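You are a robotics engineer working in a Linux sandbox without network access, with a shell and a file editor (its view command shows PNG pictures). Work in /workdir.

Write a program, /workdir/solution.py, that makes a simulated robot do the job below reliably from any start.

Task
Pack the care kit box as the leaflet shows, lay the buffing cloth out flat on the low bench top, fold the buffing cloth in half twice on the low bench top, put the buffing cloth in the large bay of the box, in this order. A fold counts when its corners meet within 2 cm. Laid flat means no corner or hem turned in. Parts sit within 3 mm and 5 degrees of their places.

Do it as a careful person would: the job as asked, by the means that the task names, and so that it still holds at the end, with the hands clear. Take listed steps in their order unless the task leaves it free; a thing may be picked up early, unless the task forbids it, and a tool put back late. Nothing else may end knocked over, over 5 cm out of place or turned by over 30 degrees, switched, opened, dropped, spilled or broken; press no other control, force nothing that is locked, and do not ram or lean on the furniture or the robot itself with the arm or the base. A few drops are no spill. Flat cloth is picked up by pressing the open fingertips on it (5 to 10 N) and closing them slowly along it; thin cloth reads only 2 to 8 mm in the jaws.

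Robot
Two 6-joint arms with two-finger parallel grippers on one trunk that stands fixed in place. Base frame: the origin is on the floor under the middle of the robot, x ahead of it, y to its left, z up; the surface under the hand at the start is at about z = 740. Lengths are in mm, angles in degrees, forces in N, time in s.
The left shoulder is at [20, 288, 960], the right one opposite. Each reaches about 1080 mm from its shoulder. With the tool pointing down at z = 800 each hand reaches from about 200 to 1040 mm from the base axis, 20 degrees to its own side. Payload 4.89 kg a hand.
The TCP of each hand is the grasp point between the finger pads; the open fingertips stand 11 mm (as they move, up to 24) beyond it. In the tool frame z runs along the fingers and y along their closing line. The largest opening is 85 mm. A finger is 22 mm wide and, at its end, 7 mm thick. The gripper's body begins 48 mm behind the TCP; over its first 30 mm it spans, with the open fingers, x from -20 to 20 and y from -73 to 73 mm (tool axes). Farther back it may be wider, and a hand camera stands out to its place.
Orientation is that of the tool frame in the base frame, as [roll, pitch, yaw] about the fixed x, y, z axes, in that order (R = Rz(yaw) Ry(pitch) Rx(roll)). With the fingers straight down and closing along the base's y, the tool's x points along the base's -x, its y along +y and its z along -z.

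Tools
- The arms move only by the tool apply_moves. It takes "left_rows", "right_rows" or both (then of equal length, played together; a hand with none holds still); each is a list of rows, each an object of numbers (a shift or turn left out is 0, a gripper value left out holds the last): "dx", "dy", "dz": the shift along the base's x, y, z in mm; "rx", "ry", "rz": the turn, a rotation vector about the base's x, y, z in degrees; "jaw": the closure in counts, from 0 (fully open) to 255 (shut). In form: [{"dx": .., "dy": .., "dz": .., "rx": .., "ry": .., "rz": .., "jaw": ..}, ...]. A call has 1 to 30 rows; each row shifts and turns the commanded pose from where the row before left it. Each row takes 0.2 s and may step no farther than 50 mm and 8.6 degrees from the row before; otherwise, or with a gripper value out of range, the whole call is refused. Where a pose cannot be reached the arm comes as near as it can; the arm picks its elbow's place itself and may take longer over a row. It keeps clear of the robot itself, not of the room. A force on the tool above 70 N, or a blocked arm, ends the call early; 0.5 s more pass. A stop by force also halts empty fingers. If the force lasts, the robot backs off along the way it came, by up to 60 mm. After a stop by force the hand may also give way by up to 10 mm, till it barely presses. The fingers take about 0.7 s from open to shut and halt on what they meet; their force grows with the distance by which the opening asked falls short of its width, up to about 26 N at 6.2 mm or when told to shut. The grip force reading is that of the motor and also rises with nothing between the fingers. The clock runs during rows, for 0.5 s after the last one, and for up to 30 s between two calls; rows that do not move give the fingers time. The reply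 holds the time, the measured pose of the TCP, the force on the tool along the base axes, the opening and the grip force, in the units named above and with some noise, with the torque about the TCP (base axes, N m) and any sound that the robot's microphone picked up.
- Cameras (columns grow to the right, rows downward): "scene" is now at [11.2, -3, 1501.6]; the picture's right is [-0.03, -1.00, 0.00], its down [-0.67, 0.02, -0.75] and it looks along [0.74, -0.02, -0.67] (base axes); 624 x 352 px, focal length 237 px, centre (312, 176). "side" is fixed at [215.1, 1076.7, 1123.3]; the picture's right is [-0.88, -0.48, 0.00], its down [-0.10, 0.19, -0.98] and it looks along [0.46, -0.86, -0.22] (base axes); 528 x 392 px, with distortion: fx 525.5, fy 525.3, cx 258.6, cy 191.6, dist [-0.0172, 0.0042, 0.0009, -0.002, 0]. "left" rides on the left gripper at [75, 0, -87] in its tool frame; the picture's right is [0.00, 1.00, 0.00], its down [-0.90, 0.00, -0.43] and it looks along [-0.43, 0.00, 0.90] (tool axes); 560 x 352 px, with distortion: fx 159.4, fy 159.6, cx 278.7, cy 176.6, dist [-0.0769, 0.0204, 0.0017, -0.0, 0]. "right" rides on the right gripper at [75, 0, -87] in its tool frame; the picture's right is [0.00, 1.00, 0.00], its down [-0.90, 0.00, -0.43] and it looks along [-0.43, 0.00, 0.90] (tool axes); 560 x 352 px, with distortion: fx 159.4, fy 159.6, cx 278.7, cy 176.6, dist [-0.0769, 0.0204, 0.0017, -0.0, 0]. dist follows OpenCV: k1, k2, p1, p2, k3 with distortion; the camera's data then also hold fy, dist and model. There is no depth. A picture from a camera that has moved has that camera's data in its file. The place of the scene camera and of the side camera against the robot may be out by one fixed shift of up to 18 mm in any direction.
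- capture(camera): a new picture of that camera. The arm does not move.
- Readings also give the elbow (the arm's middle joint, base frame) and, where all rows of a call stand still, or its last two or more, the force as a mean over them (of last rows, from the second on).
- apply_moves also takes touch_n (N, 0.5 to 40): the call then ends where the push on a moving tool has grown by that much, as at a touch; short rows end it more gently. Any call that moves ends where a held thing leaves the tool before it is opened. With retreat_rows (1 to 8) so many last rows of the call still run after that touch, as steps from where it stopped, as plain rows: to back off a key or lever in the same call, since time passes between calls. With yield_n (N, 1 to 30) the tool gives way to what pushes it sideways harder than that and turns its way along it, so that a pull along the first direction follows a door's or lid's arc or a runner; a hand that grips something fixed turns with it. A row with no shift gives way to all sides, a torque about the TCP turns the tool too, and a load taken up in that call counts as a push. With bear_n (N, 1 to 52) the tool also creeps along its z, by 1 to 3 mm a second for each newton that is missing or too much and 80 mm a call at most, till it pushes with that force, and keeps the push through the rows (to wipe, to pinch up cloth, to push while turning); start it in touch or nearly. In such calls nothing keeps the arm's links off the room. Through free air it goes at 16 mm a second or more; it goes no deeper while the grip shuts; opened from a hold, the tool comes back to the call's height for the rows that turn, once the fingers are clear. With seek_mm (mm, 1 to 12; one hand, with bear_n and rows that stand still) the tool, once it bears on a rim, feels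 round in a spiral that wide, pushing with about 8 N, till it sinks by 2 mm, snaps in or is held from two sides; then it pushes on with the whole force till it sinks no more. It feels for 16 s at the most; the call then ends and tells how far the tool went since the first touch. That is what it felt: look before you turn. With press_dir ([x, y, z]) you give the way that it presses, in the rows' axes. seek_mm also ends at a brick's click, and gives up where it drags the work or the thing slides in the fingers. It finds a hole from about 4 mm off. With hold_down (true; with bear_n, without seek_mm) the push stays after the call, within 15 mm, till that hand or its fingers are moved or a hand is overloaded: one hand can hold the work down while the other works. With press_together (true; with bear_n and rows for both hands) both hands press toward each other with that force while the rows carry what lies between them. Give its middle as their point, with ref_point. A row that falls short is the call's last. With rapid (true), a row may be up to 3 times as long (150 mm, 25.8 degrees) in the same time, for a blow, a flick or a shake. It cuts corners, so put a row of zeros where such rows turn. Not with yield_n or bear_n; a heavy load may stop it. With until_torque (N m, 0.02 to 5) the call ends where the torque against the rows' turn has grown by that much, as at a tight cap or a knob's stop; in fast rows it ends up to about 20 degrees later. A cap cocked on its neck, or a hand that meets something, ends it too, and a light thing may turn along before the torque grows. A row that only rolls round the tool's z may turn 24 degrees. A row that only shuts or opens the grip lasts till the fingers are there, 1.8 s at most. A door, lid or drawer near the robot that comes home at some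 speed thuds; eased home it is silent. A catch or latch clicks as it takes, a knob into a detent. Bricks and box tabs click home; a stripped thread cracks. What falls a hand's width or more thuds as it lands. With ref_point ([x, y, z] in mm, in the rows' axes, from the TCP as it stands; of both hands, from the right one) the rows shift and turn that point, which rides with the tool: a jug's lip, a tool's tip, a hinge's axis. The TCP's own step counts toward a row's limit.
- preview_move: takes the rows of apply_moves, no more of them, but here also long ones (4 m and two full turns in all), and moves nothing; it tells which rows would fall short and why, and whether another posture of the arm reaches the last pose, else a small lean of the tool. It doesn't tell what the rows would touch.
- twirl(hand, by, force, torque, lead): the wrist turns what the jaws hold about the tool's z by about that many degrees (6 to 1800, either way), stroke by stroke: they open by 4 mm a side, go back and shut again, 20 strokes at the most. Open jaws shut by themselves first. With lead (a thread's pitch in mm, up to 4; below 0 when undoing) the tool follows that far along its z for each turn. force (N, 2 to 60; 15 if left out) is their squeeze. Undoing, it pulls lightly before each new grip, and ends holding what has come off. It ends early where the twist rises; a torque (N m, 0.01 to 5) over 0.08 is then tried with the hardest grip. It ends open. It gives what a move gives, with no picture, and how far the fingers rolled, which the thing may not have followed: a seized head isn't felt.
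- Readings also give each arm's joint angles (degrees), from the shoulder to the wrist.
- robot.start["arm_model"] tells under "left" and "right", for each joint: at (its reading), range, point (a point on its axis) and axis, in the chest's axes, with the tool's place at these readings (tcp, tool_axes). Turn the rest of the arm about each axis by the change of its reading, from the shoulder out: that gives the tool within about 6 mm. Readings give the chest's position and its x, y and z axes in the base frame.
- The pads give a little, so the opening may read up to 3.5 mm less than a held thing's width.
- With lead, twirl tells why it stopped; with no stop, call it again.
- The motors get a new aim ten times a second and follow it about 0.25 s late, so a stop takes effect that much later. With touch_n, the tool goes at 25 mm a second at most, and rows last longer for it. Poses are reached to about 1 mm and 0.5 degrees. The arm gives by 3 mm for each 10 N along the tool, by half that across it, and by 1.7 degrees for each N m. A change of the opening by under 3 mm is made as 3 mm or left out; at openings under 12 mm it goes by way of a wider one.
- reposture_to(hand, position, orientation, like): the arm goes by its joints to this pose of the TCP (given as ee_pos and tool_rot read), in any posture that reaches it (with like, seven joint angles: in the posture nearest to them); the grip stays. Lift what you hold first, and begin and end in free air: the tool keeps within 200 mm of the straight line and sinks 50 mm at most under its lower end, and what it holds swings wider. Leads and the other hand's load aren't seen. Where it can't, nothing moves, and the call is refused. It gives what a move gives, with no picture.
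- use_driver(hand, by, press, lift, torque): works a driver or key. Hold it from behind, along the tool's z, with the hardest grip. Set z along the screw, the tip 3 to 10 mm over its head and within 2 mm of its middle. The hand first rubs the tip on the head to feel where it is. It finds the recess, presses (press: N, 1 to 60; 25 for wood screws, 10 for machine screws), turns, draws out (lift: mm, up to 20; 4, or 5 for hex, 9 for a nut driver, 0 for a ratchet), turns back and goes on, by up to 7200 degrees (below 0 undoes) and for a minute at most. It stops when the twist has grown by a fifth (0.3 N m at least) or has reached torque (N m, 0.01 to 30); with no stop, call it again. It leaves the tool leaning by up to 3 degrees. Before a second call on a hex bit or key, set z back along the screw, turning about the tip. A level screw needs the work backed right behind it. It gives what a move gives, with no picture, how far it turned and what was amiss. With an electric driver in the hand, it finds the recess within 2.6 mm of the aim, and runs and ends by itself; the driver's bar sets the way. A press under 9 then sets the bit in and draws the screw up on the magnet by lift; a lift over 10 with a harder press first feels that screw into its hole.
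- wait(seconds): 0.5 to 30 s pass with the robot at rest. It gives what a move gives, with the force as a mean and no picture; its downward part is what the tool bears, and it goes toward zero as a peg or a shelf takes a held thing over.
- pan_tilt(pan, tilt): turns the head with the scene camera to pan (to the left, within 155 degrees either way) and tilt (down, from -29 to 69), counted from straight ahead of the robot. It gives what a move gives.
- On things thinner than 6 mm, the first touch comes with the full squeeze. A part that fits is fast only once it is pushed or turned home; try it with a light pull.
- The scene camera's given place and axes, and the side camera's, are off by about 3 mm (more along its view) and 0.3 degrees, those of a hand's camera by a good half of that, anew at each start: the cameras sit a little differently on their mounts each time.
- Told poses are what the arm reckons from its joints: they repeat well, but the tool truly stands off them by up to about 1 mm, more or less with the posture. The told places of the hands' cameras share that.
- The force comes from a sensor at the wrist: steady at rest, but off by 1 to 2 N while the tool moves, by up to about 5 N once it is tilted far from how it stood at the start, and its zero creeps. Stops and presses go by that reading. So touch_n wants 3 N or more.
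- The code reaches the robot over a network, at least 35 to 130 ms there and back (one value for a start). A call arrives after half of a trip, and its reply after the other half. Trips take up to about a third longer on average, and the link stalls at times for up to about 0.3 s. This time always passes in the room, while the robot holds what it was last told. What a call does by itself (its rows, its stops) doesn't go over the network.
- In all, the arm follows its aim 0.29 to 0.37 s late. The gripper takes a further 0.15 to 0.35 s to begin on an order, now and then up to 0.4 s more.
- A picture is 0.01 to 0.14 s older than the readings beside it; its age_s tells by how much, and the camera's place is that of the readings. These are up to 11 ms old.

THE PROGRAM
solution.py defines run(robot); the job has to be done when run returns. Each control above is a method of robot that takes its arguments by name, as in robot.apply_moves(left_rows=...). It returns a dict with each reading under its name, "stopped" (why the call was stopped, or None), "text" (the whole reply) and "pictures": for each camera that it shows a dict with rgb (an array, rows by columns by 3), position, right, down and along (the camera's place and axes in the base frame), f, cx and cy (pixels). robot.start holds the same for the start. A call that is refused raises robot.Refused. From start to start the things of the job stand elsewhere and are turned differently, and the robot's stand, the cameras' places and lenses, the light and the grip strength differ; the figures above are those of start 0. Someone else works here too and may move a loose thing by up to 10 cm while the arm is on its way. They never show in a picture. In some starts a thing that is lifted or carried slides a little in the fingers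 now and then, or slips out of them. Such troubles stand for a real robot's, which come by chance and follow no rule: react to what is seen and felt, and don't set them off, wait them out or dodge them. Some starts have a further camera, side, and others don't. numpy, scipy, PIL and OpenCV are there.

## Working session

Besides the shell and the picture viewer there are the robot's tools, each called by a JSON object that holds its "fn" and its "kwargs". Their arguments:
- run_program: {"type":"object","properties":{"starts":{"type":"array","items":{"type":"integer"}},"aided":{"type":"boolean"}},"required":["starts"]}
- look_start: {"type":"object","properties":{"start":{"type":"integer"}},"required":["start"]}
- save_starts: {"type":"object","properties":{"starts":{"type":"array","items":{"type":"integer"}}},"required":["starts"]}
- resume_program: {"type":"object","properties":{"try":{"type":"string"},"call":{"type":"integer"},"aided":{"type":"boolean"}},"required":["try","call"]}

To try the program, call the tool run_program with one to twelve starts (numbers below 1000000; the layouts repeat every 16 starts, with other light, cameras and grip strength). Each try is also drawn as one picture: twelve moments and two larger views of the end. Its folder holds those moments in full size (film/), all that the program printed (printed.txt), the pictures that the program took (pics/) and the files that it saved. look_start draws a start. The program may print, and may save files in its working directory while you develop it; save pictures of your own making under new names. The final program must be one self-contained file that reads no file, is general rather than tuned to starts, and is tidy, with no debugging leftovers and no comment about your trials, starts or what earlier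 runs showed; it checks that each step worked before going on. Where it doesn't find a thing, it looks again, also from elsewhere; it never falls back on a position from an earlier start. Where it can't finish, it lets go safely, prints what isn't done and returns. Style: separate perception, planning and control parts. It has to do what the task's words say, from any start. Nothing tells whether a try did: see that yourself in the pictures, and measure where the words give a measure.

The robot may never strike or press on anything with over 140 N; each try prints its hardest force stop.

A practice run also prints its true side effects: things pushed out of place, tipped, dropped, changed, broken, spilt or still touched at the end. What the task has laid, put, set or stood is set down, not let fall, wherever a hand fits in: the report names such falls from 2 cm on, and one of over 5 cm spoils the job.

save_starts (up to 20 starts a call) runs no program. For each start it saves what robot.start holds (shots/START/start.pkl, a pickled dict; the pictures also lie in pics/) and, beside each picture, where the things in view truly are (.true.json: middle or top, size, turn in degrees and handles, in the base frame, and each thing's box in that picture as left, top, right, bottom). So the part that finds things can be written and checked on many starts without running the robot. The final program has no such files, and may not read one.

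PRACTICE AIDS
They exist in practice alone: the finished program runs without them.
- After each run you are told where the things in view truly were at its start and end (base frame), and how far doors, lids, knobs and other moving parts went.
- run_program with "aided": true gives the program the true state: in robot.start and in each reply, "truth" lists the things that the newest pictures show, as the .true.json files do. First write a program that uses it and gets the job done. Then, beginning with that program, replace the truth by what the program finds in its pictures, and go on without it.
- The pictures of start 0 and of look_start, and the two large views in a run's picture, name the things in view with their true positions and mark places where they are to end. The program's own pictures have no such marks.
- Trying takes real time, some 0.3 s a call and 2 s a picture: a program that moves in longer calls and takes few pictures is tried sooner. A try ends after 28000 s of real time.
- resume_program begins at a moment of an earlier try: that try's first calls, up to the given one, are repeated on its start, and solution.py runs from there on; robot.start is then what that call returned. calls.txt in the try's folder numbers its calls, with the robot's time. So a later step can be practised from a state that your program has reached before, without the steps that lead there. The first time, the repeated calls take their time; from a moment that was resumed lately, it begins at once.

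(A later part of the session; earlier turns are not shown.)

```bash
cd /workdir; cat dev/p40_ctl.py dev/p42_eyes.py dev/p90_run.py
```

```text
# ======================================================================================
# Control: moving the arms
# ======================================================================================
ROW_KEYS = ("dx", "dy", "dz", "rx", "ry", "rz")


def jaw_counts(opening):
    return int(round(np.clip((85 - opening) * 2.95, 0, 255))) if opening > 0 else 255


class Body:
    """The robot's two arms."""
    ROW_MM, ROW_DEG, ROWS_PER_CALL = 45.0, 8.0, 29

    def __init__(self, robot):
        self.robot = robot
        self.reading = robot.start
        self.arms = {hand: Kinematics(robot.start, hand) for hand in HANDS}
        self.aims = {hand: self.pose(hand) for hand in HANDS}       # the commanded poses, which the rows add to

    def pose(self, hand):
        angles = self.reading[hand + "_tool_rot"]
        return Pose(vec(*self.reading[hand + "_ee_pos"]), Rotation.from_euler("xyz", angles, degrees=True).as_matrix())

    def joints(self, hand):
        return np.array(self.reading[hand + "_joint angles"], float)[Kinematics.ACTIVE]

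    def force(self, hand):
        return vec(*self.reading.get(hand + "_mean force", self.reading[hand + "_ft_force"]))

    def opening(self, hand):
        return self.reading[hand + "_opening"]

    def squeeze(self, hand):
        return self.reading[hand + "_finger_force"]

    def holds(self, hand):
        return self.squeeze(hand) > 3 and self.opening(hand) > 0.7

    def send(self, rows, **options):
        """Plays rows ({hand: list}); returns why they stopped early, or None."""
        self.reading = self.robot.apply_moves(**{hand + "_rows": r for hand, r in rows.items()}, **options)
        for hand in rows:
            aim, now = self.aims[hand], self.pose(hand)
            for row in rows[hand]:
                change = vec(*(row.get(key, 0) for key in ROW_KEYS))
                aim = Pose(aim.p + change[:3], turn(change[3:]) @ aim.R)
            on_track = norm(now.p - aim.p) < 1.3 and norm(turn_of(now.R @ aim.R.T)) < 0.6
            self.aims[hand] = aim if on_track and not self.reading["stopped"] else now
        return self.reading["stopped"]

    def wait(self, seconds=0.5):
        self.reading = self.robot.wait(seconds=seconds)

    def _leg(self, hand, start, first, goal):
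        """The poses between two as a function of the share done, turning the way the wrist can; and the turn's size."""
        arm = self.arms[hand]
        last = arm.solve(goal)
        if first is None or last is None or abs(last[5] - first[5]) < 100:
            return (lambda share: start.toward(goal, share)), norm(turn_of(goal.R @ start.R.T)), last
        before, after = (turn_of(pose.R @ arm.forward(joints)[0].R.T) for pose, joints in ((start, first), (goal, last)))

        def between(share):
            R = turn(before + share * (after - before)) @ arm.forward(first + share * (last - first))[0].R
            return Pose(start.p + share * (goal.p - start.p), R)
        marks = [between(share).R for share in np.linspace(0, 1, 13)]
        return between, 12 * max(norm(turn_of(b @ a.T)) for a, b in zip(marks, marks[1:])), last

    def rows(self, paths, step):
        """Rows that take each hand through its poses ({hand: list}, of equal length), together."""
        rows = {hand: [] for hand in paths}
        now = {hand: self.aims[hand] for hand in paths}
        joints = {hand: self.joints(hand) for hand in paths}
        for goals in zip(*paths.values()):
            legs, count = {}, 1
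            for hand, goal in zip(paths, goals):
                legs[hand], angle, joints[hand] = self._leg(hand, now[hand], joints[hand], goal)
                count = max(count, math.ceil(norm(goal.p - now[hand].p) / step), math.ceil(angle / self.ROW_DEG))
            for hand in paths:
                for share in np.arange(1, count + 1) / count:
                    pose = legs[hand](share)
                    change = np.r_[pose.p - now[hand].p, turn_of(pose.R @ now[hand].R.T)]
                    rows[hand].append(dict(zip(ROW_KEYS, map(float, change))))
                    now[hand] = pose
        return rows

    def follow(self, paths, step=ROW_MM, jaw=None, **options):
        """Moves the hands through their poses; returns why they stopped early, or None."""
        rows = self.rows(paths, step)
        for hand in rows:
            if jaw is not None:
                rows[hand][0]["jaw"] = jaw_counts(jaw)
            rows[hand].append({})
        for first in range(0, len(next(iter(rows.values()))), self.ROWS_PER_CALL):
            stopped = self.send({hand: r[first:first + self.ROWS_PER_CALL] for hand, r in rows.items()}, **options)
            if stopped:
                return stopped
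        return None

    def go(self, paths, **options):
        """Like follow, in free air: the hands have to arrive."""
        if self.follow(paths, **options):
            raise Failed("a hand was stopped on its way")
        for hand, path in paths.items():
            if not self.is_at(hand, path[-1]):
                self.follow({hand: path[-1:]})
            if not self.is_at(hand, path[-1]):
                raise Failed(f"the {hand} hand did not get to its place")

    def move(self, hand, *poses, **options):
        self.go({hand: list(poses)}, **options)

    def is_at(self, hand, goal):
        now = self.pose(hand)
        return norm(now.p - goal.p) < 6 and norm(turn_of(goal.R @ now.R.T)) < 3

    def plumb(self, hand, distance):
        """The pose straight under the commanded one."""
        return self.aims[hand].raised(-distance)

    def touch(self, hand, goal, force=4.0, step=ROW_MM):
        """Moves toward a pose; tells whether the hand met something on the way."""
        return bool(self.follow({hand: [goal]}, step=step, touch_n=force))

    def set_jaw(self, hand, opening):
        self.send({hand: [{"jaw": jaw_counts(opening)}, {}]})
        return self.opening(hand)

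    def let_go(self, hand):
        """Lowers whatever the hand holds till it rests, opens the fingers and draws back."""
        now = self.pose(hand)
        if self.holds(hand):
            self.touch(hand, Pose(at_height(now.p, BENCH_Z), now.R), 4)
        self.set_jaw(hand, min(self.opening(hand) + 12, 85))
        if self.pose(hand).p[2] < CLEAR_Z:
            self.follow({hand: way_in(self.pose(hand), CLEAR_Z)[1::-1]})


# ======================================================================================
# Control: looking
# ======================================================================================
LOOK_Z = CLEAR_Z - 10 - CAMERA[2]
PARKED = {"left": tool_down((470, 470, 980)), "right": tool_down((470, -540, 980))}


class Eyes:
    """Takes the hands' cameras where they are needed and keeps the scene up to date."""

    def __init__(self, body, scene):
        self.body, self.scene = body, scene
        self.mounts = {hand: None for hand in HANDS}

    def view(self, hand):
        picture = self.body.robot.capture(camera=hand)["pictures"][hand]
        return View(picture, self.mounts[hand], self.body.pose(hand), self.body.opening(hand))

    def travel(self, hand, goal, **options):
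        """Takes an empty hand up, over everything and to a pose that is clear of everything."""
        now = self.body.pose(hand)
        rise = [now.raised(CLEAR_Z - now.p[2])] if now.p[2] < CLEAR_Z - 5 else []
        self.body.move(hand, *rise, goal, **options)

    def park(self, hand):
        if not self.body.is_at(hand, PARKED[hand]):
            self.travel(hand, PARKED[hand])

    def look(self, hand, eye, target, **options):
        self.travel(hand, viewpoint(self.body.arms[hand], self.body.pose(hand), vec(*eye), vec(*target), **options), jaw=85)
        return self.view(hand)

    def calibrate(self, hand):
        """Finds how the hand's camera sits by looking at the empty box with the wrist turned several ways."""
        middle, views = self.scene.places[BOX].p, []
        for shift, yaws in ((-50, (-60, -75, -90)), (0, (0, 15, -15)), (60, (0, 15, -15)), (0, (90, 75, 105))):
            views.append(self.look(hand, at_height(middle + shift * Y, LOOK_Z), middle, yaws=yaws))
        if not self.scene.find_box(views[1:3], around(middle, 130)):
            return False
        self.mounts[hand] = fit_mount(views, on_bench(self.scene.places[BOX]))
        if self.mounts[hand] is None:
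            return False
        for view in views:
            view.remount(self.mounts[hand])
        self.scene.front = find_front_edge(views) or self.scene.front
        return self.scene.front is not None and self.scene.refit_box(views, self.scene.places[BOX]) and self.scene.orient_box(views)

    def find_box(self, hand):
        """Looks for the box at its last place, then all over the hand's side of the bench."""
        if BOX in self.scene.places:
            box = self.scene.places[BOX]
            view = self.look(hand, at_height(box.p, LOOK_Z + 50), box.p)
            if self.scene.refit_box([view], box) or self.scene.find_box([view], around(box.p, 130)):
                return
        views = []
        for x, y in ((780, 130), (740, 0), (740, 300), (860, 130)):
            views.append(self.look(hand, (x, y, 1080), (x + 30, y, BENCH_Z)))
            if len(views) > 1 and self.scene.find_box(views, ((640, -150), (1050, 420))):
                return
        raise Failed("the box wasn't found")

    def survey(self, parts):
        """Finds the job board, the cloth and these parts, looking over more of the bench for those that are missing."""
        front, views, missing = self.scene.front, [], list(parts)
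        for part in parts:
            self.scene.places.pop(part, None)
        for rows, region in (((-130, -380, -620), ((front, -800), (front + 500, -230))), ((80, -250, -500), ((front, -820), (front + 520, 260)))):
            stops = [(front + 110, y, 20) for y in rows] + [(front + 250, y, 90) for y in rows[:0:-1]]
            views += [self.look("right", (x, y, 1030), (x + ahead, y, BENCH_Z)) for x, y, ahead in stops]
            self.scene.find_board(views, ((front + 100, -720), (front + 330, -330)))
            self.scene.cloth = cloth_footprint(views, front)
            missing = [part for part in sorted(missing, key=lambda part: -len(part.skin)) if not self.scene.find_part(part, views, region)]
            if not missing:
                return
        if parts[0] in missing:
            raise Failed(f"the {parts[0].name} wasn't found")

    def inspect(self, part):
        """Looks at a part from two sides; tells whether it is near its last place. Its neighbours are checked too."""
        pose = self.scene.places[part]
        lengthwise = pose.R[:, 2] if part in WELLS else pose.R[:, 0]
        across = unit(np.cross(Z, lengthwise)) if abs(lengthwise[2]) < 0.8 else Y
        spread = 120 if part is TIN and tilt_of(pose) < 50 else 70
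        eyes = [at_height(pose.p + side * spread * across, LOOK_Z) for side in (1, -1)]
        eyes.sort(key=lambda eye: norm(eye - self.body.pose("right").to_world(CAMERA)))
        views = [self.look("right", eye, pose.p) for eye in eyes]
        for other in PARTS:
            if other is not part and other in self.scene.places and other not in self.scene.packed and self.scene.has_gone(other, views):
                self.scene.find_part(other, views, around(self.scene.places[other].p, 130))
        return views if self.scene.find_part(part, views, around(pose.p, 130)) else None

    def locate(self, part):
        """Close views of a part, whose place in the scene is then exact."""
        for _ in range(3):
            if part in self.scene.places:
                last = self.scene.places[part].p
                views = self.inspect(part) if self.body.arms["right"].reaches(tool_down(at_height(last - 150 * X, CLEAR_Z))) else None
                if views and norm(self.scene.places[part].p - last) < 30:
                    return views
                if views:
                    continue
            self.survey([part] + [other for other in PARTS if other is not part and other not in self.scene.packed])
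        raise Failed(f"the {part.name} wasn't found")


# ======================================================================================
# The job
# ======================================================================================
def get_ready(eyes, packer, scene):
    """Brings the box within the right hand's reach, calibrates both hands' cameras on it and finds the parts."""
    eyes.park("right")
    for hand in HANDS:
        for _ in range(3):
            eyes.find_box(hand)
            if eyes.calibrate(hand):
                break
        else:
            raise Failed("the box can't be made out")
        if hand == "left":
            packer.slide_box(90)
            eyes.park("left")
    eyes.survey(PARTS)


def run(robot):
    body, scene = Body(robot), Scene()
    eyes = Eyes(body, scene)
    packer = Packer(body, eyes, scene)
    try:
        get_ready(eyes, packer, scene)
        for part in PARTS:
            packer.pack(part)
    except (Failed, robot.Refused) as failure:
        print("Not done:", failure)
    for hand in HANDS:
        body.let_go(hand)
```

```bash
cd /workdir; cat dev/p44_pack.py; cat dev/x_dbg.py; cat dev/brief.sh
```

```text
# ======================================================================================
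# Control: packing the rigid parts
# ======================================================================================
TRIES = ((0, 0), (0, 0.7), (0, -0.7), (0.7, 0), (-0.7, 0), (0, 0), (1.5, 0), (-1.5, 0))     # offsets from a seat as seen
JIGGLE = ((1, 0), (0, 1), (-1, 0), (-1, 0), (0, -1), (0, -1), (1, 0), (1, 0), (0, 1), (-1, 0))


class Packer:
    """The left hand slides the box; the right one fetches the parts and fits them in."""

    def __init__(self, body, eyes, scene):
        self.body, self.eyes, self.scene = body, eyes, scene
        self.work_y = None
        self.held = None        # the pose of the carried part in the frame of the tool that holds it

    def slide_box(self, y):
        """Slides the box to this y near the front edge, its small bay toward the robot."""
        self.work_y, goal = y, box_goal(self.scene, y)
        for _ in range(5):
            self.eyes.find_box("left")
            if is_at_work(self.scene, y):
                return
            tools = plan_box_drag(self.body.arms["left"], self.scene, goal)
            self.eyes.travel("left", way_in(tools[0], CLEAR_Z - 40)[0], jaw=36)
            self.body.move("left", tools[0].raised(25))
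            if not self.body.touch("left", tools[0], 8) and 6 < self.body.set_jaw("left", 0) < 12:
                if not self.body.follow({"left": tools[1:]}, step=22):
                    self.scene.put_box(goal)
            self.body.set_jaw("left", 36)
            self.body.follow({"left": [self.body.pose("left").raised(70)]})
        raise Failed("the box could not be moved to its working place")

    def pack(self, part):
        may_fit, trouble = True, None
        for _ in range(10):
            try:
                views = self.eyes.locate(part)
                kind, pick = plan_move(self.body.arms["right"], self.scene, part, may_fit)
                self.take(part, pick, views)
                may_fit = True
                if kind == "hand over":
                    self.hand_over(part, pick.hold)
                    self.put_aside("left", part)
                    self.eyes.park("left")
                elif kind == "set":
                    self.set_down("right", part, pick.goal)
                elif not self.fit_in(part, pick.goal):
                    raise Failed(f"the {part.name} would not go in")
                elif self.press_home(part):
                    self.scene.places[part] = self.scene.seat(part)
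                    self.scene.packed.append(part)
                    return
                else:
                    may_fit = False
                    self.eyes.find_box("right")
            except Failed as failure:
                trouble = failure
                self.recover(part)
        raise Failed(f"the {part.name} is not in its place ({trouble})")

    def recover(self, part):
        """Empties the hands and makes sure of the box."""
        if self.held is not None and self.body.holds("right"):
            with contextlib.suppress(Failed):
                self.put_aside("right", part)
        for hand in HANDS:
            self.body.let_go(hand)
        self.held = None
        self.eyes.park("left")
        self.eyes.find_box("right")
        if not is_at_work(self.scene, self.work_y, 2.5):
            self.eyes.park("right")
            self.slide_box(self.work_y)
            self.eyes.park("left")

    def take(self, part, pick, views):
        """Grips a part, after a last look from over it."""
        planned = self.scene.places[part]
        above, near, _ = way_in(pick.tool, CLEAR_Z)
        self.eyes.travel("right", above, jaw=pick.opening)
        self.body.move("right", near.raised(min(35, above.p[2] - near.p[2])))
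        view = self.eyes.view("right")
        if any(self.scene.has_gone(p, [view]) for p in PARTS if p in self.scene.places and norm(self.scene.places[p].p - planned.p) < 120):
            raise Failed(f"the {part.name} or a neighbour has moved")
        pose = fit_edges(part, views + [view], planned, (2, 2, 2, 3, 3, 3), self.scene.solids(without=part)).pose
        tool = pose @ planned.inverse() @ pick.tool
        self.body.move("right", tool.backed(APPROACH))
        if self.body.touch("right", tool, 6) and norm(self.body.pose("right").p - tool.p) > 3:
            self.body.follow({"right": [tool.backed(APPROACH)]})
            raise Failed(f"the hand met something at the {part.name}")
        if not -3.6 < self.body.set_jaw("right", 0) - pick.hold.width < 2.5:
            raise Failed(f"the {part.name} is not in the fingers")
        held = self.body.pose("right").inverse() @ pose
        self.held = Pose(held.p + (pick.hold.tool.inverse().p - held.p) * Y, held.R)
        del self.scene.places[part]

    def hanging(self, hand):
        return self.body.pose(hand) @ self.held

    def carry(self, hand, part, goal):
        """Carries the part, low over the things on the bench, till it hangs in this pose."""
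        now, tool = self.body.aims[hand], goal @ self.held.inverse()
        tools = [now.toward(tool, share) for share in (0, 0.5, 1)]
        hang = max(t.p[2] - lowest_z(part, t.to_world(self.held.p), t.R @ self.held.R) for t in tools)
        height = self.scene.skyline(now.p, tool.p) + 15 + max(hang, 30)
        rise, over = (Pose(at_height(pose.p, max(height, pose.p[2])), pose.R) for pose in (now, tool))
        self.body.move(hand, now.raised(min(15, rise.p[2] - now.p[2])), step=15)
        self.body.move(hand, rise, over, tool, step=35)

    def check_hold(self, hand, part, view):
        """Notes how the part sits in the fingers, where it may have slid."""
        if not self.body.holds(hand):
            raise Failed(f"the {part.name} slipped from the fingers")
        tool = self.body.pose(hand)
        steady = fit_edges(part, [view], tool @ self.held, (1.5, 1.5, 0.15, 0.15, 0.15, 0.4), (), tool.R)
        slid = best_fit(part, [view], tool @ self.held, (4, 0.5, 5, 0.3, 6, 0.3), (), tool.R)
        self.held = tool.inverse() @ (slid if slid.count > 1.3 * steady.count + 3 else steady).pose

    def set_down(self, hand, part, goal):
        self.carry(hand, part, goal.raised(25))
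        self.check_hold(hand, part, self.eyes.view(hand))
        tool = goal @ self.held.inverse()
        self.body.move(hand, tool.raised(8))
        self.body.touch(hand, tool.raised(-8), 4)
        self.scene.places[part] = self.hanging(hand)
        self.release(hand)

    def put_aside(self, hand, part):
        hold = Hold(self.held.inverse(), self.body.opening(hand), 0)
        goal = placing(self.body.arms[hand], self.scene, part, hold, standing_spots(self.scene, part))
        if goal is None:
            raise Failed(f"there is no room for the {part.name}")
        self.set_down(hand, part, goal)

    def release(self, hand):
        self.held = None
        self.body.set_jaw(hand, self.body.opening(hand) + 11)
        self.body.move(hand, *way_in(self.body.pose(hand), CLEAR_Z)[1::-1])

    def hand_over(self, part, hold):
        """Passes a slab from the right hand to the left, which then holds it by its upper edge."""
        pose, taking = plan_handover(self.scene, part, hold)
        self.carry("right", part, pose)
        self.check_hold("right", part, self.eyes.view("right"))
        tool = self.hanging("right") @ taking.tool
        self.eyes.travel("left", tool.backed(80), jaw=taking.width + 30)
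        self.body.move("left", tool.backed(30))
        if self.body.touch("left", tool, 8) or not self.body.is_at("left", tool) or abs(self.body.set_jaw("left", 0) - taking.width) > 3.6:
            raise Failed(f"the left hand missed the {part.name}")
        self.body.set_jaw("right", hold.width + 20)
        self.body.move("right", self.body.pose("right").backed(70))
        self.eyes.park("right")
        self.held = taking.tool.inverse()
        if taking.tool.R[2, 2] > 0:
            self.held = self.held @ Pose(np.zeros(3), turn(180 * X))

    def sight(self, part):
        """From one picture: the pose of the part in the hand, and its seat."""
        view = self.eyes.view("right")
        self.check_hold("right", part, view)
        hanging = [(part, self.hanging("right"))]
        box = self.scene.places[BOX]
        if not (self.scene.refit_box([view], box, hanging) or self.scene.find_box([view], around(box.p, 130), hanging)):
            raise Failed("the box is out of sight")
        return self.hanging("right"), self.scene.seat(part)

    def line_up(self, part, stance, height):
        """Brings the part in the hand to a pose (given against its seat), but this much higher, as nearly as the arm can."""
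        for _ in range(4):
            hanging, seat = self.sight(part)
            wanted = (seat @ stance).raised(height)
            miss = np.abs(wanted.p - hanging.p)
            if miss[:2].max() < 0.6 and miss[2] < 1.5 and (part in WELLS or np.abs(turn_of(wanted.R @ hanging.R.T)).max() < 0.35):
                return
            tool = wanted @ self.held.inverse()
            if miss[:2].max() > 8:
                self.body.move("right", self.body.plumb("right", hanging.p[2] - wanted.p[2] - 20), tool.raised(20), step=20)
            self.body.move("right", tool, step=20)

    def fit_in(self, part, goal):
        """Lowers a part into its seat and lets go; tells whether it went in. If not, it is still in the hand."""
        depth = RACK.depth if part in WELLS else BOX.depth
        stance, gripped = self.scene.seat(part).inverse() @ goal, self.held
        self.carry("right", part, goal.raised(depth + 25))
        self.sight(part)
        for along, across in TRIES[:3] if part in WELLS else TRIES:
            if norm(turn_of(self.held.R @ gripped.R.T)) > 5:
                return False
            self.line_up(part, stance.shifted(vec(along, across, 0)), depth + (8 if part in WELLS else 5))
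            hover = self.body.pose("right").p[2]
            if self.lower(part, depth):
                self.scene.places[part] = self.scene.seat(part)
                self.release("right")
                return True
            self.body.move("right", self.body.plumb("right", self.body.pose("right").p[2] - hover), step=10)
        return False

    def lower(self, part, depth):
        """From just over the seat down to where the part is let go; tells whether it went in."""
        above = lambda: self.hanging("right").p[2] - self.scene.seat(part).p[2]
        descend = lambda height, force: self.body.touch("right", self.body.plumb("right", above() - height), force, step=4)
        if descend(depth - 8, 3):
            rim = above()
            self.body.send({"right": [{"dz": -1.2}] + [{"dx": dx, "dy": dy} for dx, dy in JIGGLE] + [{}]})
            if descend(rim - 8, 4) and part in WELLS and above() > rim - 3:
                self.body.send({"right": [{}, {}]}, bear_n=7, seek_mm=3, press_dir=[0, 0, -1])
            if above() > rim - 5 and above() > depth - 6:
                return False
        tips = self.body.pose("right").to_world([(x, 0, fingertip(self.body.opening("right"))) for x in (-11, 11)])[:, 2].min()
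        room = tips - (self.scene.seat(part).p[2] - part.height / 2 + depth) - 2
        lowest = -1.5 if part is DIVIDER else max(above() - room, -1.5)
        if above() > max(lowest, 0) + 1:
            descend(lowest, 6)
        return part in WELLS or above() < max(lowest, 0) + 8

    def press_home(self, part):
        """Presses a part down with the shut fingers; tells whether its top is as low as it should be, and it looks right."""
        seat = self.scene.seat(part)
        top = seat.to_world((RACK_BRIDGE if part is RACK else 0, 0, part.height / 2))
        tool = tool_down(top + fingertip(0) * Z, min((-90, 90), key=lambda yaw: abs(yaw - bearing(-self.body.pose("right").R[:, 0]))))
        self.eyes.travel("right", Pose(at_height(tool.p, CLEAR_Z + 15), tool.R), jaw=0)
        view = self.eyes.view("right")
        self.scene.refit_box([view], self.scene.places[BOX], [(part, seat)])
        if norm(self.scene.seat(part).p - seat.p) > 8 or colour_match(part, [view], self.scene.seat(part), self.scene.solids(without=part)) < 0:
            return False
        tool = tool.shifted(self.scene.seat(part).p - seat.p)
        self.body.move("right", tool.raised(18))
        met = self.body.touch("right", tool.raised(-6), 7, step=4)
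        height = self.body.pose("right").p[2] - tool.p[2]
        self.body.move("right", self.body.plumb("right", self.body.pose("right").p[2] - CLEAR_Z))
        return met and -4.5 < height < 2
# ---- development logging (not in the final program)
import time, pickle, traceback
LOG=open('log.txt','w'); CTX={'truth':{}, 'n':0, 'views':[]}
def log(*a): print(*a,file=LOG,flush=True)
def rr(v,n=1): return '['+' '.join('%.*f'%(n,x) for x in v)+']'
def ps(P): return rr(P.p)+' yaw %.2f tilt %.1f'%(bearing(P.R[:,0]),tilt_of(P))
TN={'divider':'box divider','rack':'well rack','bottle':'board oil bottle','tin':'beeswax tin','applicator':'wax applicator','cork':'sanding cork','box':'care kit box'}
def tr(shape):
    t=CTX['truth'].get(TN.get(shape.name)); return 'TRUE %s y%d t%d'%(rr(t['centre'],0),t['yaw'],t['tilt']) if t else ''
class Spy:
    def __init__(s,r): s.r=r; s.start=r.start; s.Refused=r.Refused
    def __getattr__(s,k):
        f=getattr(s.r,k)
        def g(**o):
            L=f(**o); CTX['n']+=1
            for t in L.get('truth') or []: CTX['truth'][t['name']]=t
            if k=='apply_moves':
                H=[h for h in HANDS if h+'_rows' in o]; oo={a:b for a,b in o.items() if 'rows' not in a}
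                log('   .',CTX['n'],L['time_s'],*['%s%s o%.1f/%.0f F%s'%(h[0],rr(L[h+'_ee_pos']),L[h+'_opening'],L[h+'_finger_force'],rr(L.get(h+'_mean force',L[h+'_ft_force']))) +(' T'+rr(L[h+'_ft_torque'],2) if L['stopped'] else '') for h in H],oo or '',(L['stopped'] or '')[:90],*[l[:100] for l in L['text'].split('\n') if 'sound' in l or 'first touch' in l or 'short' in l])
            return L
        return g
def spy(owner,name,say=None):
    f=getattr(owner,name) if not isinstance(owner,dict) else owner[name]
    def g(*a,**k):
        t0=time.process_time()
        try: r=f(*a,**k)
        except Failed as e: log('!!',name,'FAILED',e); raise
        log(name,say(r,*a,**k) if say else '','(%.1fs)'%(time.process_time()-t0)); return r
    if isinstance(owner,dict): owner[name]=g
    else: setattr(owner,name,g)
from dataclasses import astuple
_view=Eyes.view
def view(self,hand):
    pic=self.body.robot.capture(camera=hand)['pictures'][hand]; v=View(pic,self.mounts[hand],self.body.pose(hand),self.body.opening(hand)); v.n=CTX['n']
    pickle.dump(dict(n=v.n,pic=pic,hand=hand,mount=self.mounts[hand] and astuple(self.mounts[hand]),tool=astuple(self.body.pose(hand)),opening=self.body.opening(hand),truth=dict(CTX['truth']),front=self.scene.front,places={s.name:astuple(p) for s,p in self.scene.places.items()},packed=[p.name for p in self.scene.packed]),open('views.pkl','ab')); log('   view',v.n,hand,rr(v.camera.p,0)); return v
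Eyes.view=view
_best=best_fit
def best_fit(shape,views,*a,**k):
    f=_best(shape,views,*a,**k); CTX['fit']='sup %.2f/%d'%(f.support,f.count); return f
spy(Eyes,'calibrate',lambda r,s,h:'%s %s %s front %s'%(h,r,s.mounts[h] and rr(s.mounts[h].p)+rr(turn_of(s.mounts[h].R),2),s.scene.front))
spy(Scene,'refit_box',lambda r,s,V,*a,**k:'%s %s %s %s'%(r,CTX['fit'],ps(s.places[BOX]) if r else '',tr(BOX)))
spy(Scene,'refit_part',lambda r,s,p,V,g:'%s %s %s %s %s'%(p.name,[v.n for v in V],CTX['fit'],ps(s.places[p])+' col %.2f'%colour_match(p,V,s.places[p],s.solids(p)) if r else 'NO '+ps(g[0]),tr(p)))
spy(globals(),'plan_move',lambda r,a,s,p,m:'%s %s tool %s z%s x%s open %.0f hold %s goal %s'%(p.name,r[0],rr(r[1].tool.p),rr(r[1].tool.R[:,2],2),rr(r[1].tool.R[:,0],2),r[1].opening,rr(r[1].hold.tool.p),r[1].goal and ps(r[1].goal)))
hs=lambda P:rr(P.p,2)+rr(turn_of(P.R@DOWN if abs(P.R[0,0]+1)<1 else P.R@np.diag([1.,-1,-1])),2)
spy(Packer,'take',lambda r,s,*a:hs(s.held)); spy(Packer,'check_hold',lambda r,s,*a:hs(s.held)+' '+CTX['fit'])
spy(Packer,'sight',lambda r,*a:'seat '+ps(r[1])+' rel '+rr(r[1].to_local(r[0].p),2)+' %.2f'%wrap(bearing(r[0].R[:,0])-bearing(r[1].R[:,0]),180)); spy(Packer,'lower',lambda r,s,p,d:'%s %s off %s'%(p.name,r,rr(s.scene.seat(p).to_local(s.hanging('right').p),2)))
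spy(Packer,'press_home',lambda r,s,p:'%s %s %s %s'%(p.name,r,ps(s.scene.seat(p)),tr(p))); spy(Packer,'pack',lambda r,s,p:p.name+' DONE t=%.0f'%s.body.reading['time_s']); spy(Packer,'set_down'); spy(Packer,'hand_over'); spy(Packer,'fit_in',lambda r,*a:r); spy(Eyes,'locate'); spy(Packer,'slide_box')
_run=run
def run(robot):
    try: _run(Spy(robot))
    except Exception: log(traceback.format_exc()); print('CRASH',traceback.format_exc().strip().split('\n')[-1])
#!/bin/bash
# brief.sh run : short digest of a packing log
grep -E '^(lower|plan_move|!!|press_home|pack|calibrate|fit_in|hand_over|set_down|Traceback)|left the tool' runs/$1/log.txt | sed -E 's/ \([0-9.]+s\)$//; s/ hold .*//' | cut -c1-${2:-130}
```

```bash
cd /workdir; cat dev/p16_cloth.py dev/p34_cloth_plan.py
```

```text
# ======================================================================================
# Perception: the cloth
# ======================================================================================
CLOTH_SIDE = 290.0
FOLDED_SIDE = CLOTH_SIDE / 2
CLOTH_Z = BENCH_Z + 1.5


def greenness(view):
    return -view.tones[..., 1] - 0.5 * view.tones[..., 2]


def cloth_footprint(views, front):
    """Points of the bench that the cloth covers in all the views that show them."""
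    grid = bench_grid(((front, -620), (front + 520, 260)), 6)
    seen, green = np.zeros((2, *grid.shape[:2]), int)
    for view in views:
        shown = view.sees(grid + 5 * Z)
        seen += shown
        green += shown & (view.lookup(greenness(view), view.project(grid + 5 * Z)) > 0.22)
    return grid[ndimage.binary_opening((seen > 0) & (green >= 0.7 * seen), np.ones((3, 3)))]


@dataclass
class Corner:
    p: np.ndarray
    out: np.ndarray     # along its diagonal, out of the cloth
    flaw: float         # 0 for a sharp right angle between straight edges; over 1 it hardly is a true corner


def fit_line(points):
    """A point on the line through the points, its direction from the first to the last, and how far they stray from it."""
    middle = points.mean(axis=0)
    _, spread, axes = np.linalg.svd(points - middle, full_matrices=False)
    return middle, axes[0] * np.sign(axes[0] @ (points[-1] - points[0])), spread[1] / math.sqrt(len(points))


def crossing(first, second):
    """Where two level lines (point, direction) meet."""
    (p, d), (q, e) = first[:2], second[:2]
    return p + d * np.cross(q - p, e)[2] / np.cross(d, e)[2]


class Outline:
    """The outline of the cloth on a level, as far as all the views agree on it: points 1 mm apart, anticlockwise."""

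    def __init__(self, views, region, z=CLOTH_Z):
        grid = bench_grid(region, 1.0, z)
        green = np.full(grid.shape[:2], np.inf)
        for view in views:
            pixels = view.project(grid)
            green = np.where(view.lookup(view.clear, pixels, False), np.minimum(green, view.sample(greenness(view), pixels)), green)
        covered = ndimage.binary_opening(np.isfinite(green) & (green > 0.19), np.ones((3, 3)))
        contours = cv2.findContours(covered.astype(np.uint8), cv2.RETR_EXTERNAL, cv2.CHAIN_APPROX_NONE)[0]
        contour = max(contours, key=cv2.contourArea, default=None)
        self.area = 0.0 if contour is None else cv2.contourArea(contour) + len(contour) / 2
        self.points, self.sure, self.core = np.zeros((0, 3)), np.zeros(0, bool), None
        if self.area > 400:
            inside = cv2.drawContours(np.zeros(covered.shape, np.uint8), [contour], 0, 1, cv2.FILLED)
            self.core = grid.reshape(-1, 3)[cv2.distanceTransform(inside, cv2.DIST_L2, 5).argmax()]       # farthest from the outline
            cells = contour[:, 0, ::-1]
            cells = cells if cv2.contourArea(cells, oriented=True) > 0 else cells[::-1]
            points = ndimage.gaussian_filter1d(grid[tuple(cells.T)], 1.5, axis=0, mode="wrap")
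            run = np.r_[0, np.cumsum(np.linalg.norm(np.diff(points, axis=0), axis=1))]
            picked = np.searchsorted(run, np.arange(0, run[-1], 1.0))
            self.points = points[picked]
            self.sure = ndimage.binary_erosion(np.isfinite(green), iterations=4)[tuple(cells[picked].T)]     # not cut off

    def __bool__(self):
        return len(self.points) > 80

    @property
    def middle(self):
        return (self.points.min(axis=0) + self.points.max(axis=0)) / 2

    def _corner_at(self, index, length):
        spans = [(index + side * np.arange(7, length)) % len(self.points) for side in (1, -1)]
        lines = [fit_line(self.points[span]) for span in spans]
        angle = bearing(lines[1][1]) - bearing(lines[0][1])
        if not (self.sure[np.concatenate(spans)].all() and 45 < angle % 360 < 135):
            return None
        tip = crossing(*lines)
        blunt = max(norm(tip - self.points[index]) - 3, 0)
        flaw = norm([(angle % 360 - 90) / 18, lines[0][2] / 1.2, lines[1][2] / 1.2, blunt / 4])
        return Corner(tip, -unit(lines[0][1] + lines[1][1]), flaw)

    def corners(self, length=38):
        """The places where two edges, each about this long, meet at about a right angle; the truest first."""
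        if not self:
            return []
        ahead, behind = (np.roll(self.points, -side * 14, axis=0) - self.points for side in (1, -1))
        sharpness = np.cross(ahead, behind)[:, 2] + (ahead * behind).sum(axis=1)
        peaks = np.flatnonzero((sharpness == ndimage.maximum_filter1d(sharpness, 25, mode="wrap")) & (sharpness > 0))
        found = [self._corner_at(index, length) for index in peaks]
        return sorted((corner for corner in found if corner), key=lambda corner: corner.flaw)

    def corner_near(self, corner, reach, length=30):
        """The corner that is this one, seen again; or None."""
        alike = [c for c in self.corners(length) if norm((c.p - corner.p)[:2]) < reach and angle_between(c.out, corner.out) < 35]
        return alike[0] if alike else None

    def edge_end(self, corner, side):
        """The end of the nearly straight edge that leaves a corner anticlockwise (side 1) or clockwise (side -1)."""
        first = np.linalg.norm(self.points - corner.p, axis=1).argmin()
        run = self.points[(first + side * np.arange(len(self.points) // 2)) % len(self.points)] - corner.p
        straight = lambda last: np.abs(np.cross(unit(run[last]), run[:last])[:, 2]).max() < 13
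        return corner.p + max((run[last] for last in range(5, len(run), 3) if straight(last)), key=norm, default=run[5])

    def sheet(self):
        """The four corners (near right, far right, far left, near left) of the four straight edges that fit the outline."""
        box = cv2.boxPoints(cv2.minAreaRect(self.points[:, :2].astype(np.float32)))
        corners = np.c_[box, np.full(4, self.points[0, 2])]
        corners = np.array(sorted(corners, key=lambda c: (bearing(c - corners.mean(axis=0)) + 180) % 360))
        for _ in range(2):
            lines = []
            for a, b in zip(corners, np.roll(corners, -1, axis=0)):
                along, aside = (self.points - a) @ unit(b - a), np.cross(unit(b - a), self.points - a)[:, 2]
                on_it = (along > 8) & (along < norm(b - a) - 8) & (np.abs(aside) < 20)
                lines.append(fit_line(self.points[on_it]) if on_it.sum() > 30 else (a, unit(b - a)))
            corners = np.array([crossing(lines[i - 1], lines[i]) for i in range(4)])
        return corners

    def gaps(self, points):
        """How far these points are from the outline."""
        return spatial.cKDTree(self.points[:, :2]).query(np.asarray(points)[:, :2])[0]


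class ClothSight:
    """What some views show of the cloth: its outline, and the corners that lie on the bench."""

    def __init__(self, views, region, z=CLOTH_Z):
        self.outline = Outline(views, region, z)
        singles, self.corners = [Outline([view], region, z) for view in views], []
        for corner in sorted((c for single in singles for c in single.corners()), key=lambda c: c.flaw):
            if all(norm(corner.p - known.p) > 20 for known in self.corners):
                seen = [single for view, single in zip(views, singles) if single and view.sees(corner.p + 6 * np.r_[np.eye(3), -np.eye(3)]).all()]
                raised = max([single.gaps([corner.p])[0] for single in seen], default=0.0)
                self.corners.append(Corner(corner.p, corner.out, math.hypot(corner.flaw, max(raised - 3, 0) / 6)))
        self.corners.sort(key=lambda c: c.flaw)

    def openness(self):
        return self.outline.area / CLOTH_SIDE ** 2

    def unevenness(self):
        """By how many mm the outline fails to be the whole square; a turned-in corner or hem makes it large."""
        corners = self.outline.sheet()
        ends = np.roll(corners, -1, axis=0)
        rim = np.concatenate([np.linspace(a, b, 40) for a, b in zip(corners, ends)])
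        short = CLOTH_SIDE - np.linalg.norm(ends - corners, axis=1)
        return float(max(self.outline.gaps(rim).max(), short.max() / 2))

    def misfold(self, folds):
        """About how far apart the corners are, at most, of cloth that should be folded in half so many times."""
        corners = self.outline.sheet()
        sides = np.sort(np.linalg.norm(np.roll(corners, -1, axis=0) - corners, axis=1))
        halved = sides[:2 * folds] - FOLDED_SIDE
        whole = abs(sides[2:].mean() - CLOTH_SIDE) if folds == 1 else 0.0
        outside = np.max([np.cross(self.outline.points - a, unit(b - a))[:, 2] for a, b in zip(corners, np.roll(corners, -1, axis=0))])
        return float(max(2 * halved.max(), -0.7 * halved.min(), whole, 1.5 * outside))


# ======================================================================================
# Planning: the cloth
# ======================================================================================
SIDES = {"left": 1, "right": -1}
CLOTH_Y = -55.0         # the middle of the stretch of bench on which the cloth is worked
PINCH_OPENING = 40.0
OVERHANG = 21.0         # how far a hem is drawn over the front edge to be gripped
HEM_INSET = 17.0        # from a corner to the middle of the fingers that take it
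HEM_PITCH = 18.0        # the fingers point down by this much when they take it
FOLD_LIMIT = 20.0       # a fold counts when its corners meet within this
FOLD_SPRING = 12.0      # a hem that is let go falls this much farther than it stood in the fingers


def tips_down(p, yaw, lean=None):
    """The tool pose that has the shut fingertips at p."""
    return tool_down(p, yaw, lean).backed(fingertip(0))


def tips_reaching(arm, p, yaw):
    """Like tips_down, leaning outward as far as the arm needs to."""
    outward = unit(at_height(p - arm.base, 0))
    for lean in range(0, 70, 5):
        tool = tips_down(p, yaw, lean * outward)
        if arm.reaches(tool, tool.shifted(12 * outward)):
            return tool
    raise Failed("the cloth is out of reach")


def hem_tool(p, pitch, yaw, camera_side, toe=0.0):
    """The tool pose with the fingertips at p, pointing along yaw and pitched down, one finger above the other.
    Toe swings the hand out to the camera's side, to make room for the other one."""
    z = heading(yaw) * math.cos(math.radians(pitch)) - Z * math.sin(math.radians(pitch))
    R = frame_from(z, np.cross(z, camera_side * heading(yaw + 90)))
    return Pose(np.asarray(p, float), R @ turn(-toe * Y)).backed(fingertip(0))


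def reachable_hem_tool(arm, p, pitch, camera_side, toe=0.0):
    """Like hem_tool, pointing ahead and pitched less if the arm needs that."""
    tools = [hem_tool(p, pitch - less, 0, camera_side, toe) for less in (0, 4, 8, 12, 16, 24)]
    return next((tool for tool in tools if arm.reaches(tool.shifted(5 * X))), tools[0])


def toe_for(places):
    """The toe that hands need which work at these two places."""
    return float(np.clip((160 - norm(np.subtract(*places))) / 4.5, 0, 15))


@dataclass
class Pinch:
    tool: Pose          # with the open fingertips on the cloth
    yaw: float
    out: float          # bearing of the corner's diagonal

    def yaw_for(self, out):
        """The tool's yaw with which the pinched corner points this way."""
        return self.yaw + wrap(out - self.out)


def plan_pinch(arm, corner, later):
    """The best way to pinch a corner that is later to point along this bearing; None if it is out of reach."""
    out, options = bearing(corner.out), []
    hems = [heading(out + 135), heading(out - 135)]
    for skew, flip, lean in itertools.product((0, 22, -22, 45, -45), (0, 180), (0, 10, 20, 30)):
        along = heading(out + skew)
        p = at_height(corner.p + sum((13 + 13 * abs(np.cross(along, hem)[2])) * hem for hem in hems), CLOTH_Z)
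        yaw = wrap(out + skew + flip)
        pinch = Pinch(tool_down(p, yaw, lean * along * np.sign(along @ (p - arm.base))).backed(fingertip(PINCH_OPENING)), yaw, out)
        then = wrap(pinch.yaw_for(later))
        inward = max(0, math.sin(math.radians(then)) * np.sign(arm.base[1]))       # the camera toward the other hand
        options.append((abs(skew) / 45 + lean / 12 + (then / 90) ** 2 + 2 * inward, pinch))
    for _, pinch in sorted(options, key=lambda option: option[0]):
        if arm.reaches(pinch.tool, pinch.tool.raised(-10), pinch.tool.raised(70)):
            return pinch
    return None


def tip_of(points, direction):
    """The farthest of an outline's points in a direction, taken for a corner."""
    p = points[np.argmax(points @ direction)]
    return Corner(p, unit(p - points[np.linalg.norm(points - p, axis=1) < 45].mean(axis=0)), 9.0)


def first_hold(sight, tries):
    """The place of the cloth that most likely is a true corner; the next likely one after each vain try."""
    points = sight.outline.points
    corners = [corner for corner in sight.corners if corner.flaw < 2]
    if sight.openness() > 0.33:         # it has been laid, so its sharp tips are corners too
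        corners = [tip_of(points, unit(max(points - sight.outline.core, key=norm))), tip_of(points, -X)] + corners
    return corners[tries % len(corners)] if corners else tip_of(points, -X)


def second_hold(outline, held):
    """Where to take cloth that trails from a held corner: at a neighbouring corner if one shows, else where the
    hem comes out of the far fold, so that the greater part hangs on one side."""
    points = outline.points[outline.sure]
    reach = np.linalg.norm((points - held)[:, :2], axis=1)
    axis = unit(at_height(points[reach.argmax()] - held, 0))
    for corner in outline.corners():
        aside = np.cross(corner.p - held, axis)[2]
        if abs(aside) > 25 and corner.flaw < (1.3 if aside > 0 else 0.9) and 200 < norm(corner.p - held) < 290:
            return corner
    return tip_of(points[reach > min(205, reach.max() - 30)], heading(bearing(axis) - 68))


def hem_frame(ends):
    """The pose of the middle of a hem ({hand: Corner}), its x into the cloth; and the hem's length."""
    along = ends["left"].p - ends["right"].p
    return level_pose((ends["left"].p + ends["right"].p) / 2, bearing(along) - 90), norm(along)


def best_hem(sight):
    """The ends ({hand: Corner}) of the best stretch of hem that runs from a true corner, on the near side or a flank; or None."""
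    options = []
    for corner, (hand, other) in itertools.product([c for c in sight.corners if c.flaw < 1.6], (HANDS, HANDS[::-1])):
        p = sight.outline.edge_end(corner, SIDES[hand])
        end = next((c for c in sight.corners if norm(c.p - p) < 28), Corner(p, unit(p - corner.p), 9.0))
        ends = {hand: corner, other: end}
        frame, length = hem_frame(ends)
        askew = abs(bearing(frame.R[:, 0]))
        if 190 < length < CLOTH_SIDE + 28 and askew < 115:
            options.append((corner.flaw + min(end.flaw, 3) / 2 + askew / 40 + abs(CLOTH_SIDE - length) / 60, ends))
    return min(options, key=lambda option: option[0])[1] if options else None


def hem_insets(ends):
    """From each end of a hem to the middle of the fingers that take it. They leave free what may be turned under there."""
    length = hem_frame(ends)[1]
    if length < CLOTH_SIDE - 16 and all(end.flaw < 2 for end in ends.values()):
        return dict.fromkeys(HANDS, min(HEM_INSET + CLOTH_SIDE - length, (length - 120) / 2, 60))
    return {hand: HEM_INSET if end.flaw < 2 else 38.0 for hand, end in ends.items()}


def slide_paths(arms, start, goal, presses, front):
    """Tool poses that slide the cloth from one level pose to another. Presses are {hand: (point in that frame, yaw)}."""
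    count = 1 + int(norm(turn_of(goal.R @ start.R.T)) / 15)
    paths = {hand: [] for hand in presses}
    for share in np.linspace(0, 1, count + 1):
        frame = start.toward(goal, share)
        nearest = min(frame.to_world(point)[0] for point, _ in presses.values())
        frame = frame.shifted(max(front + 22 - nearest, 0) * (0 < share < 1) * X)
        for hand, (point, yaw) in presses.items():
            paths[hand].append(tips_reaching(arms[hand], at_height(frame.to_world(point), CLOTH_Z), yaw + bearing(frame.R[:, 0])))
    return paths


def sheet_frame(corners):
    """The pose of a rectangle's middle, its x from the edge of the first and last corner across it; and its size."""
    across, along = corners[1] + corners[2] - corners[0] - corners[3], corners[2] + corners[3] - corners[0] - corners[1]
    return level_pose(corners.mean(axis=0), bearing(across + np.cross(along, Z))), vec(norm(across), norm(along)) / 2


def sheet_ends(frame, size):
    """The ends ({hand: Corner}) of the near edge of a rectangle."""
    return {hand: Corner(frame.to_world((-size[0] / 2, SIDES[hand] * size[1] / 2, 0)), frame.R @ heading(180 - 45 * SIDES[hand]), 0.0) for hand in HANDS}


def landings(tips, corners, targets):
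    """Where the fingertips that hold a hem end, so that its corners fall on the targets. All are by hand."""
    ends = {hand: targets[hand] + (tips[hand] - corners[hand]) * (-1, 1, 0) - FOLD_SPRING * X for hand in HANDS}
    middle, along = (ends["left"] + ends["right"]) / 2, unit(ends["left"] - ends["right"])
    return {hand: middle + SIDES[hand] * along * (norm(tips["left"] - tips["right"]) - 1) / 2 for hand in HANDS}
```

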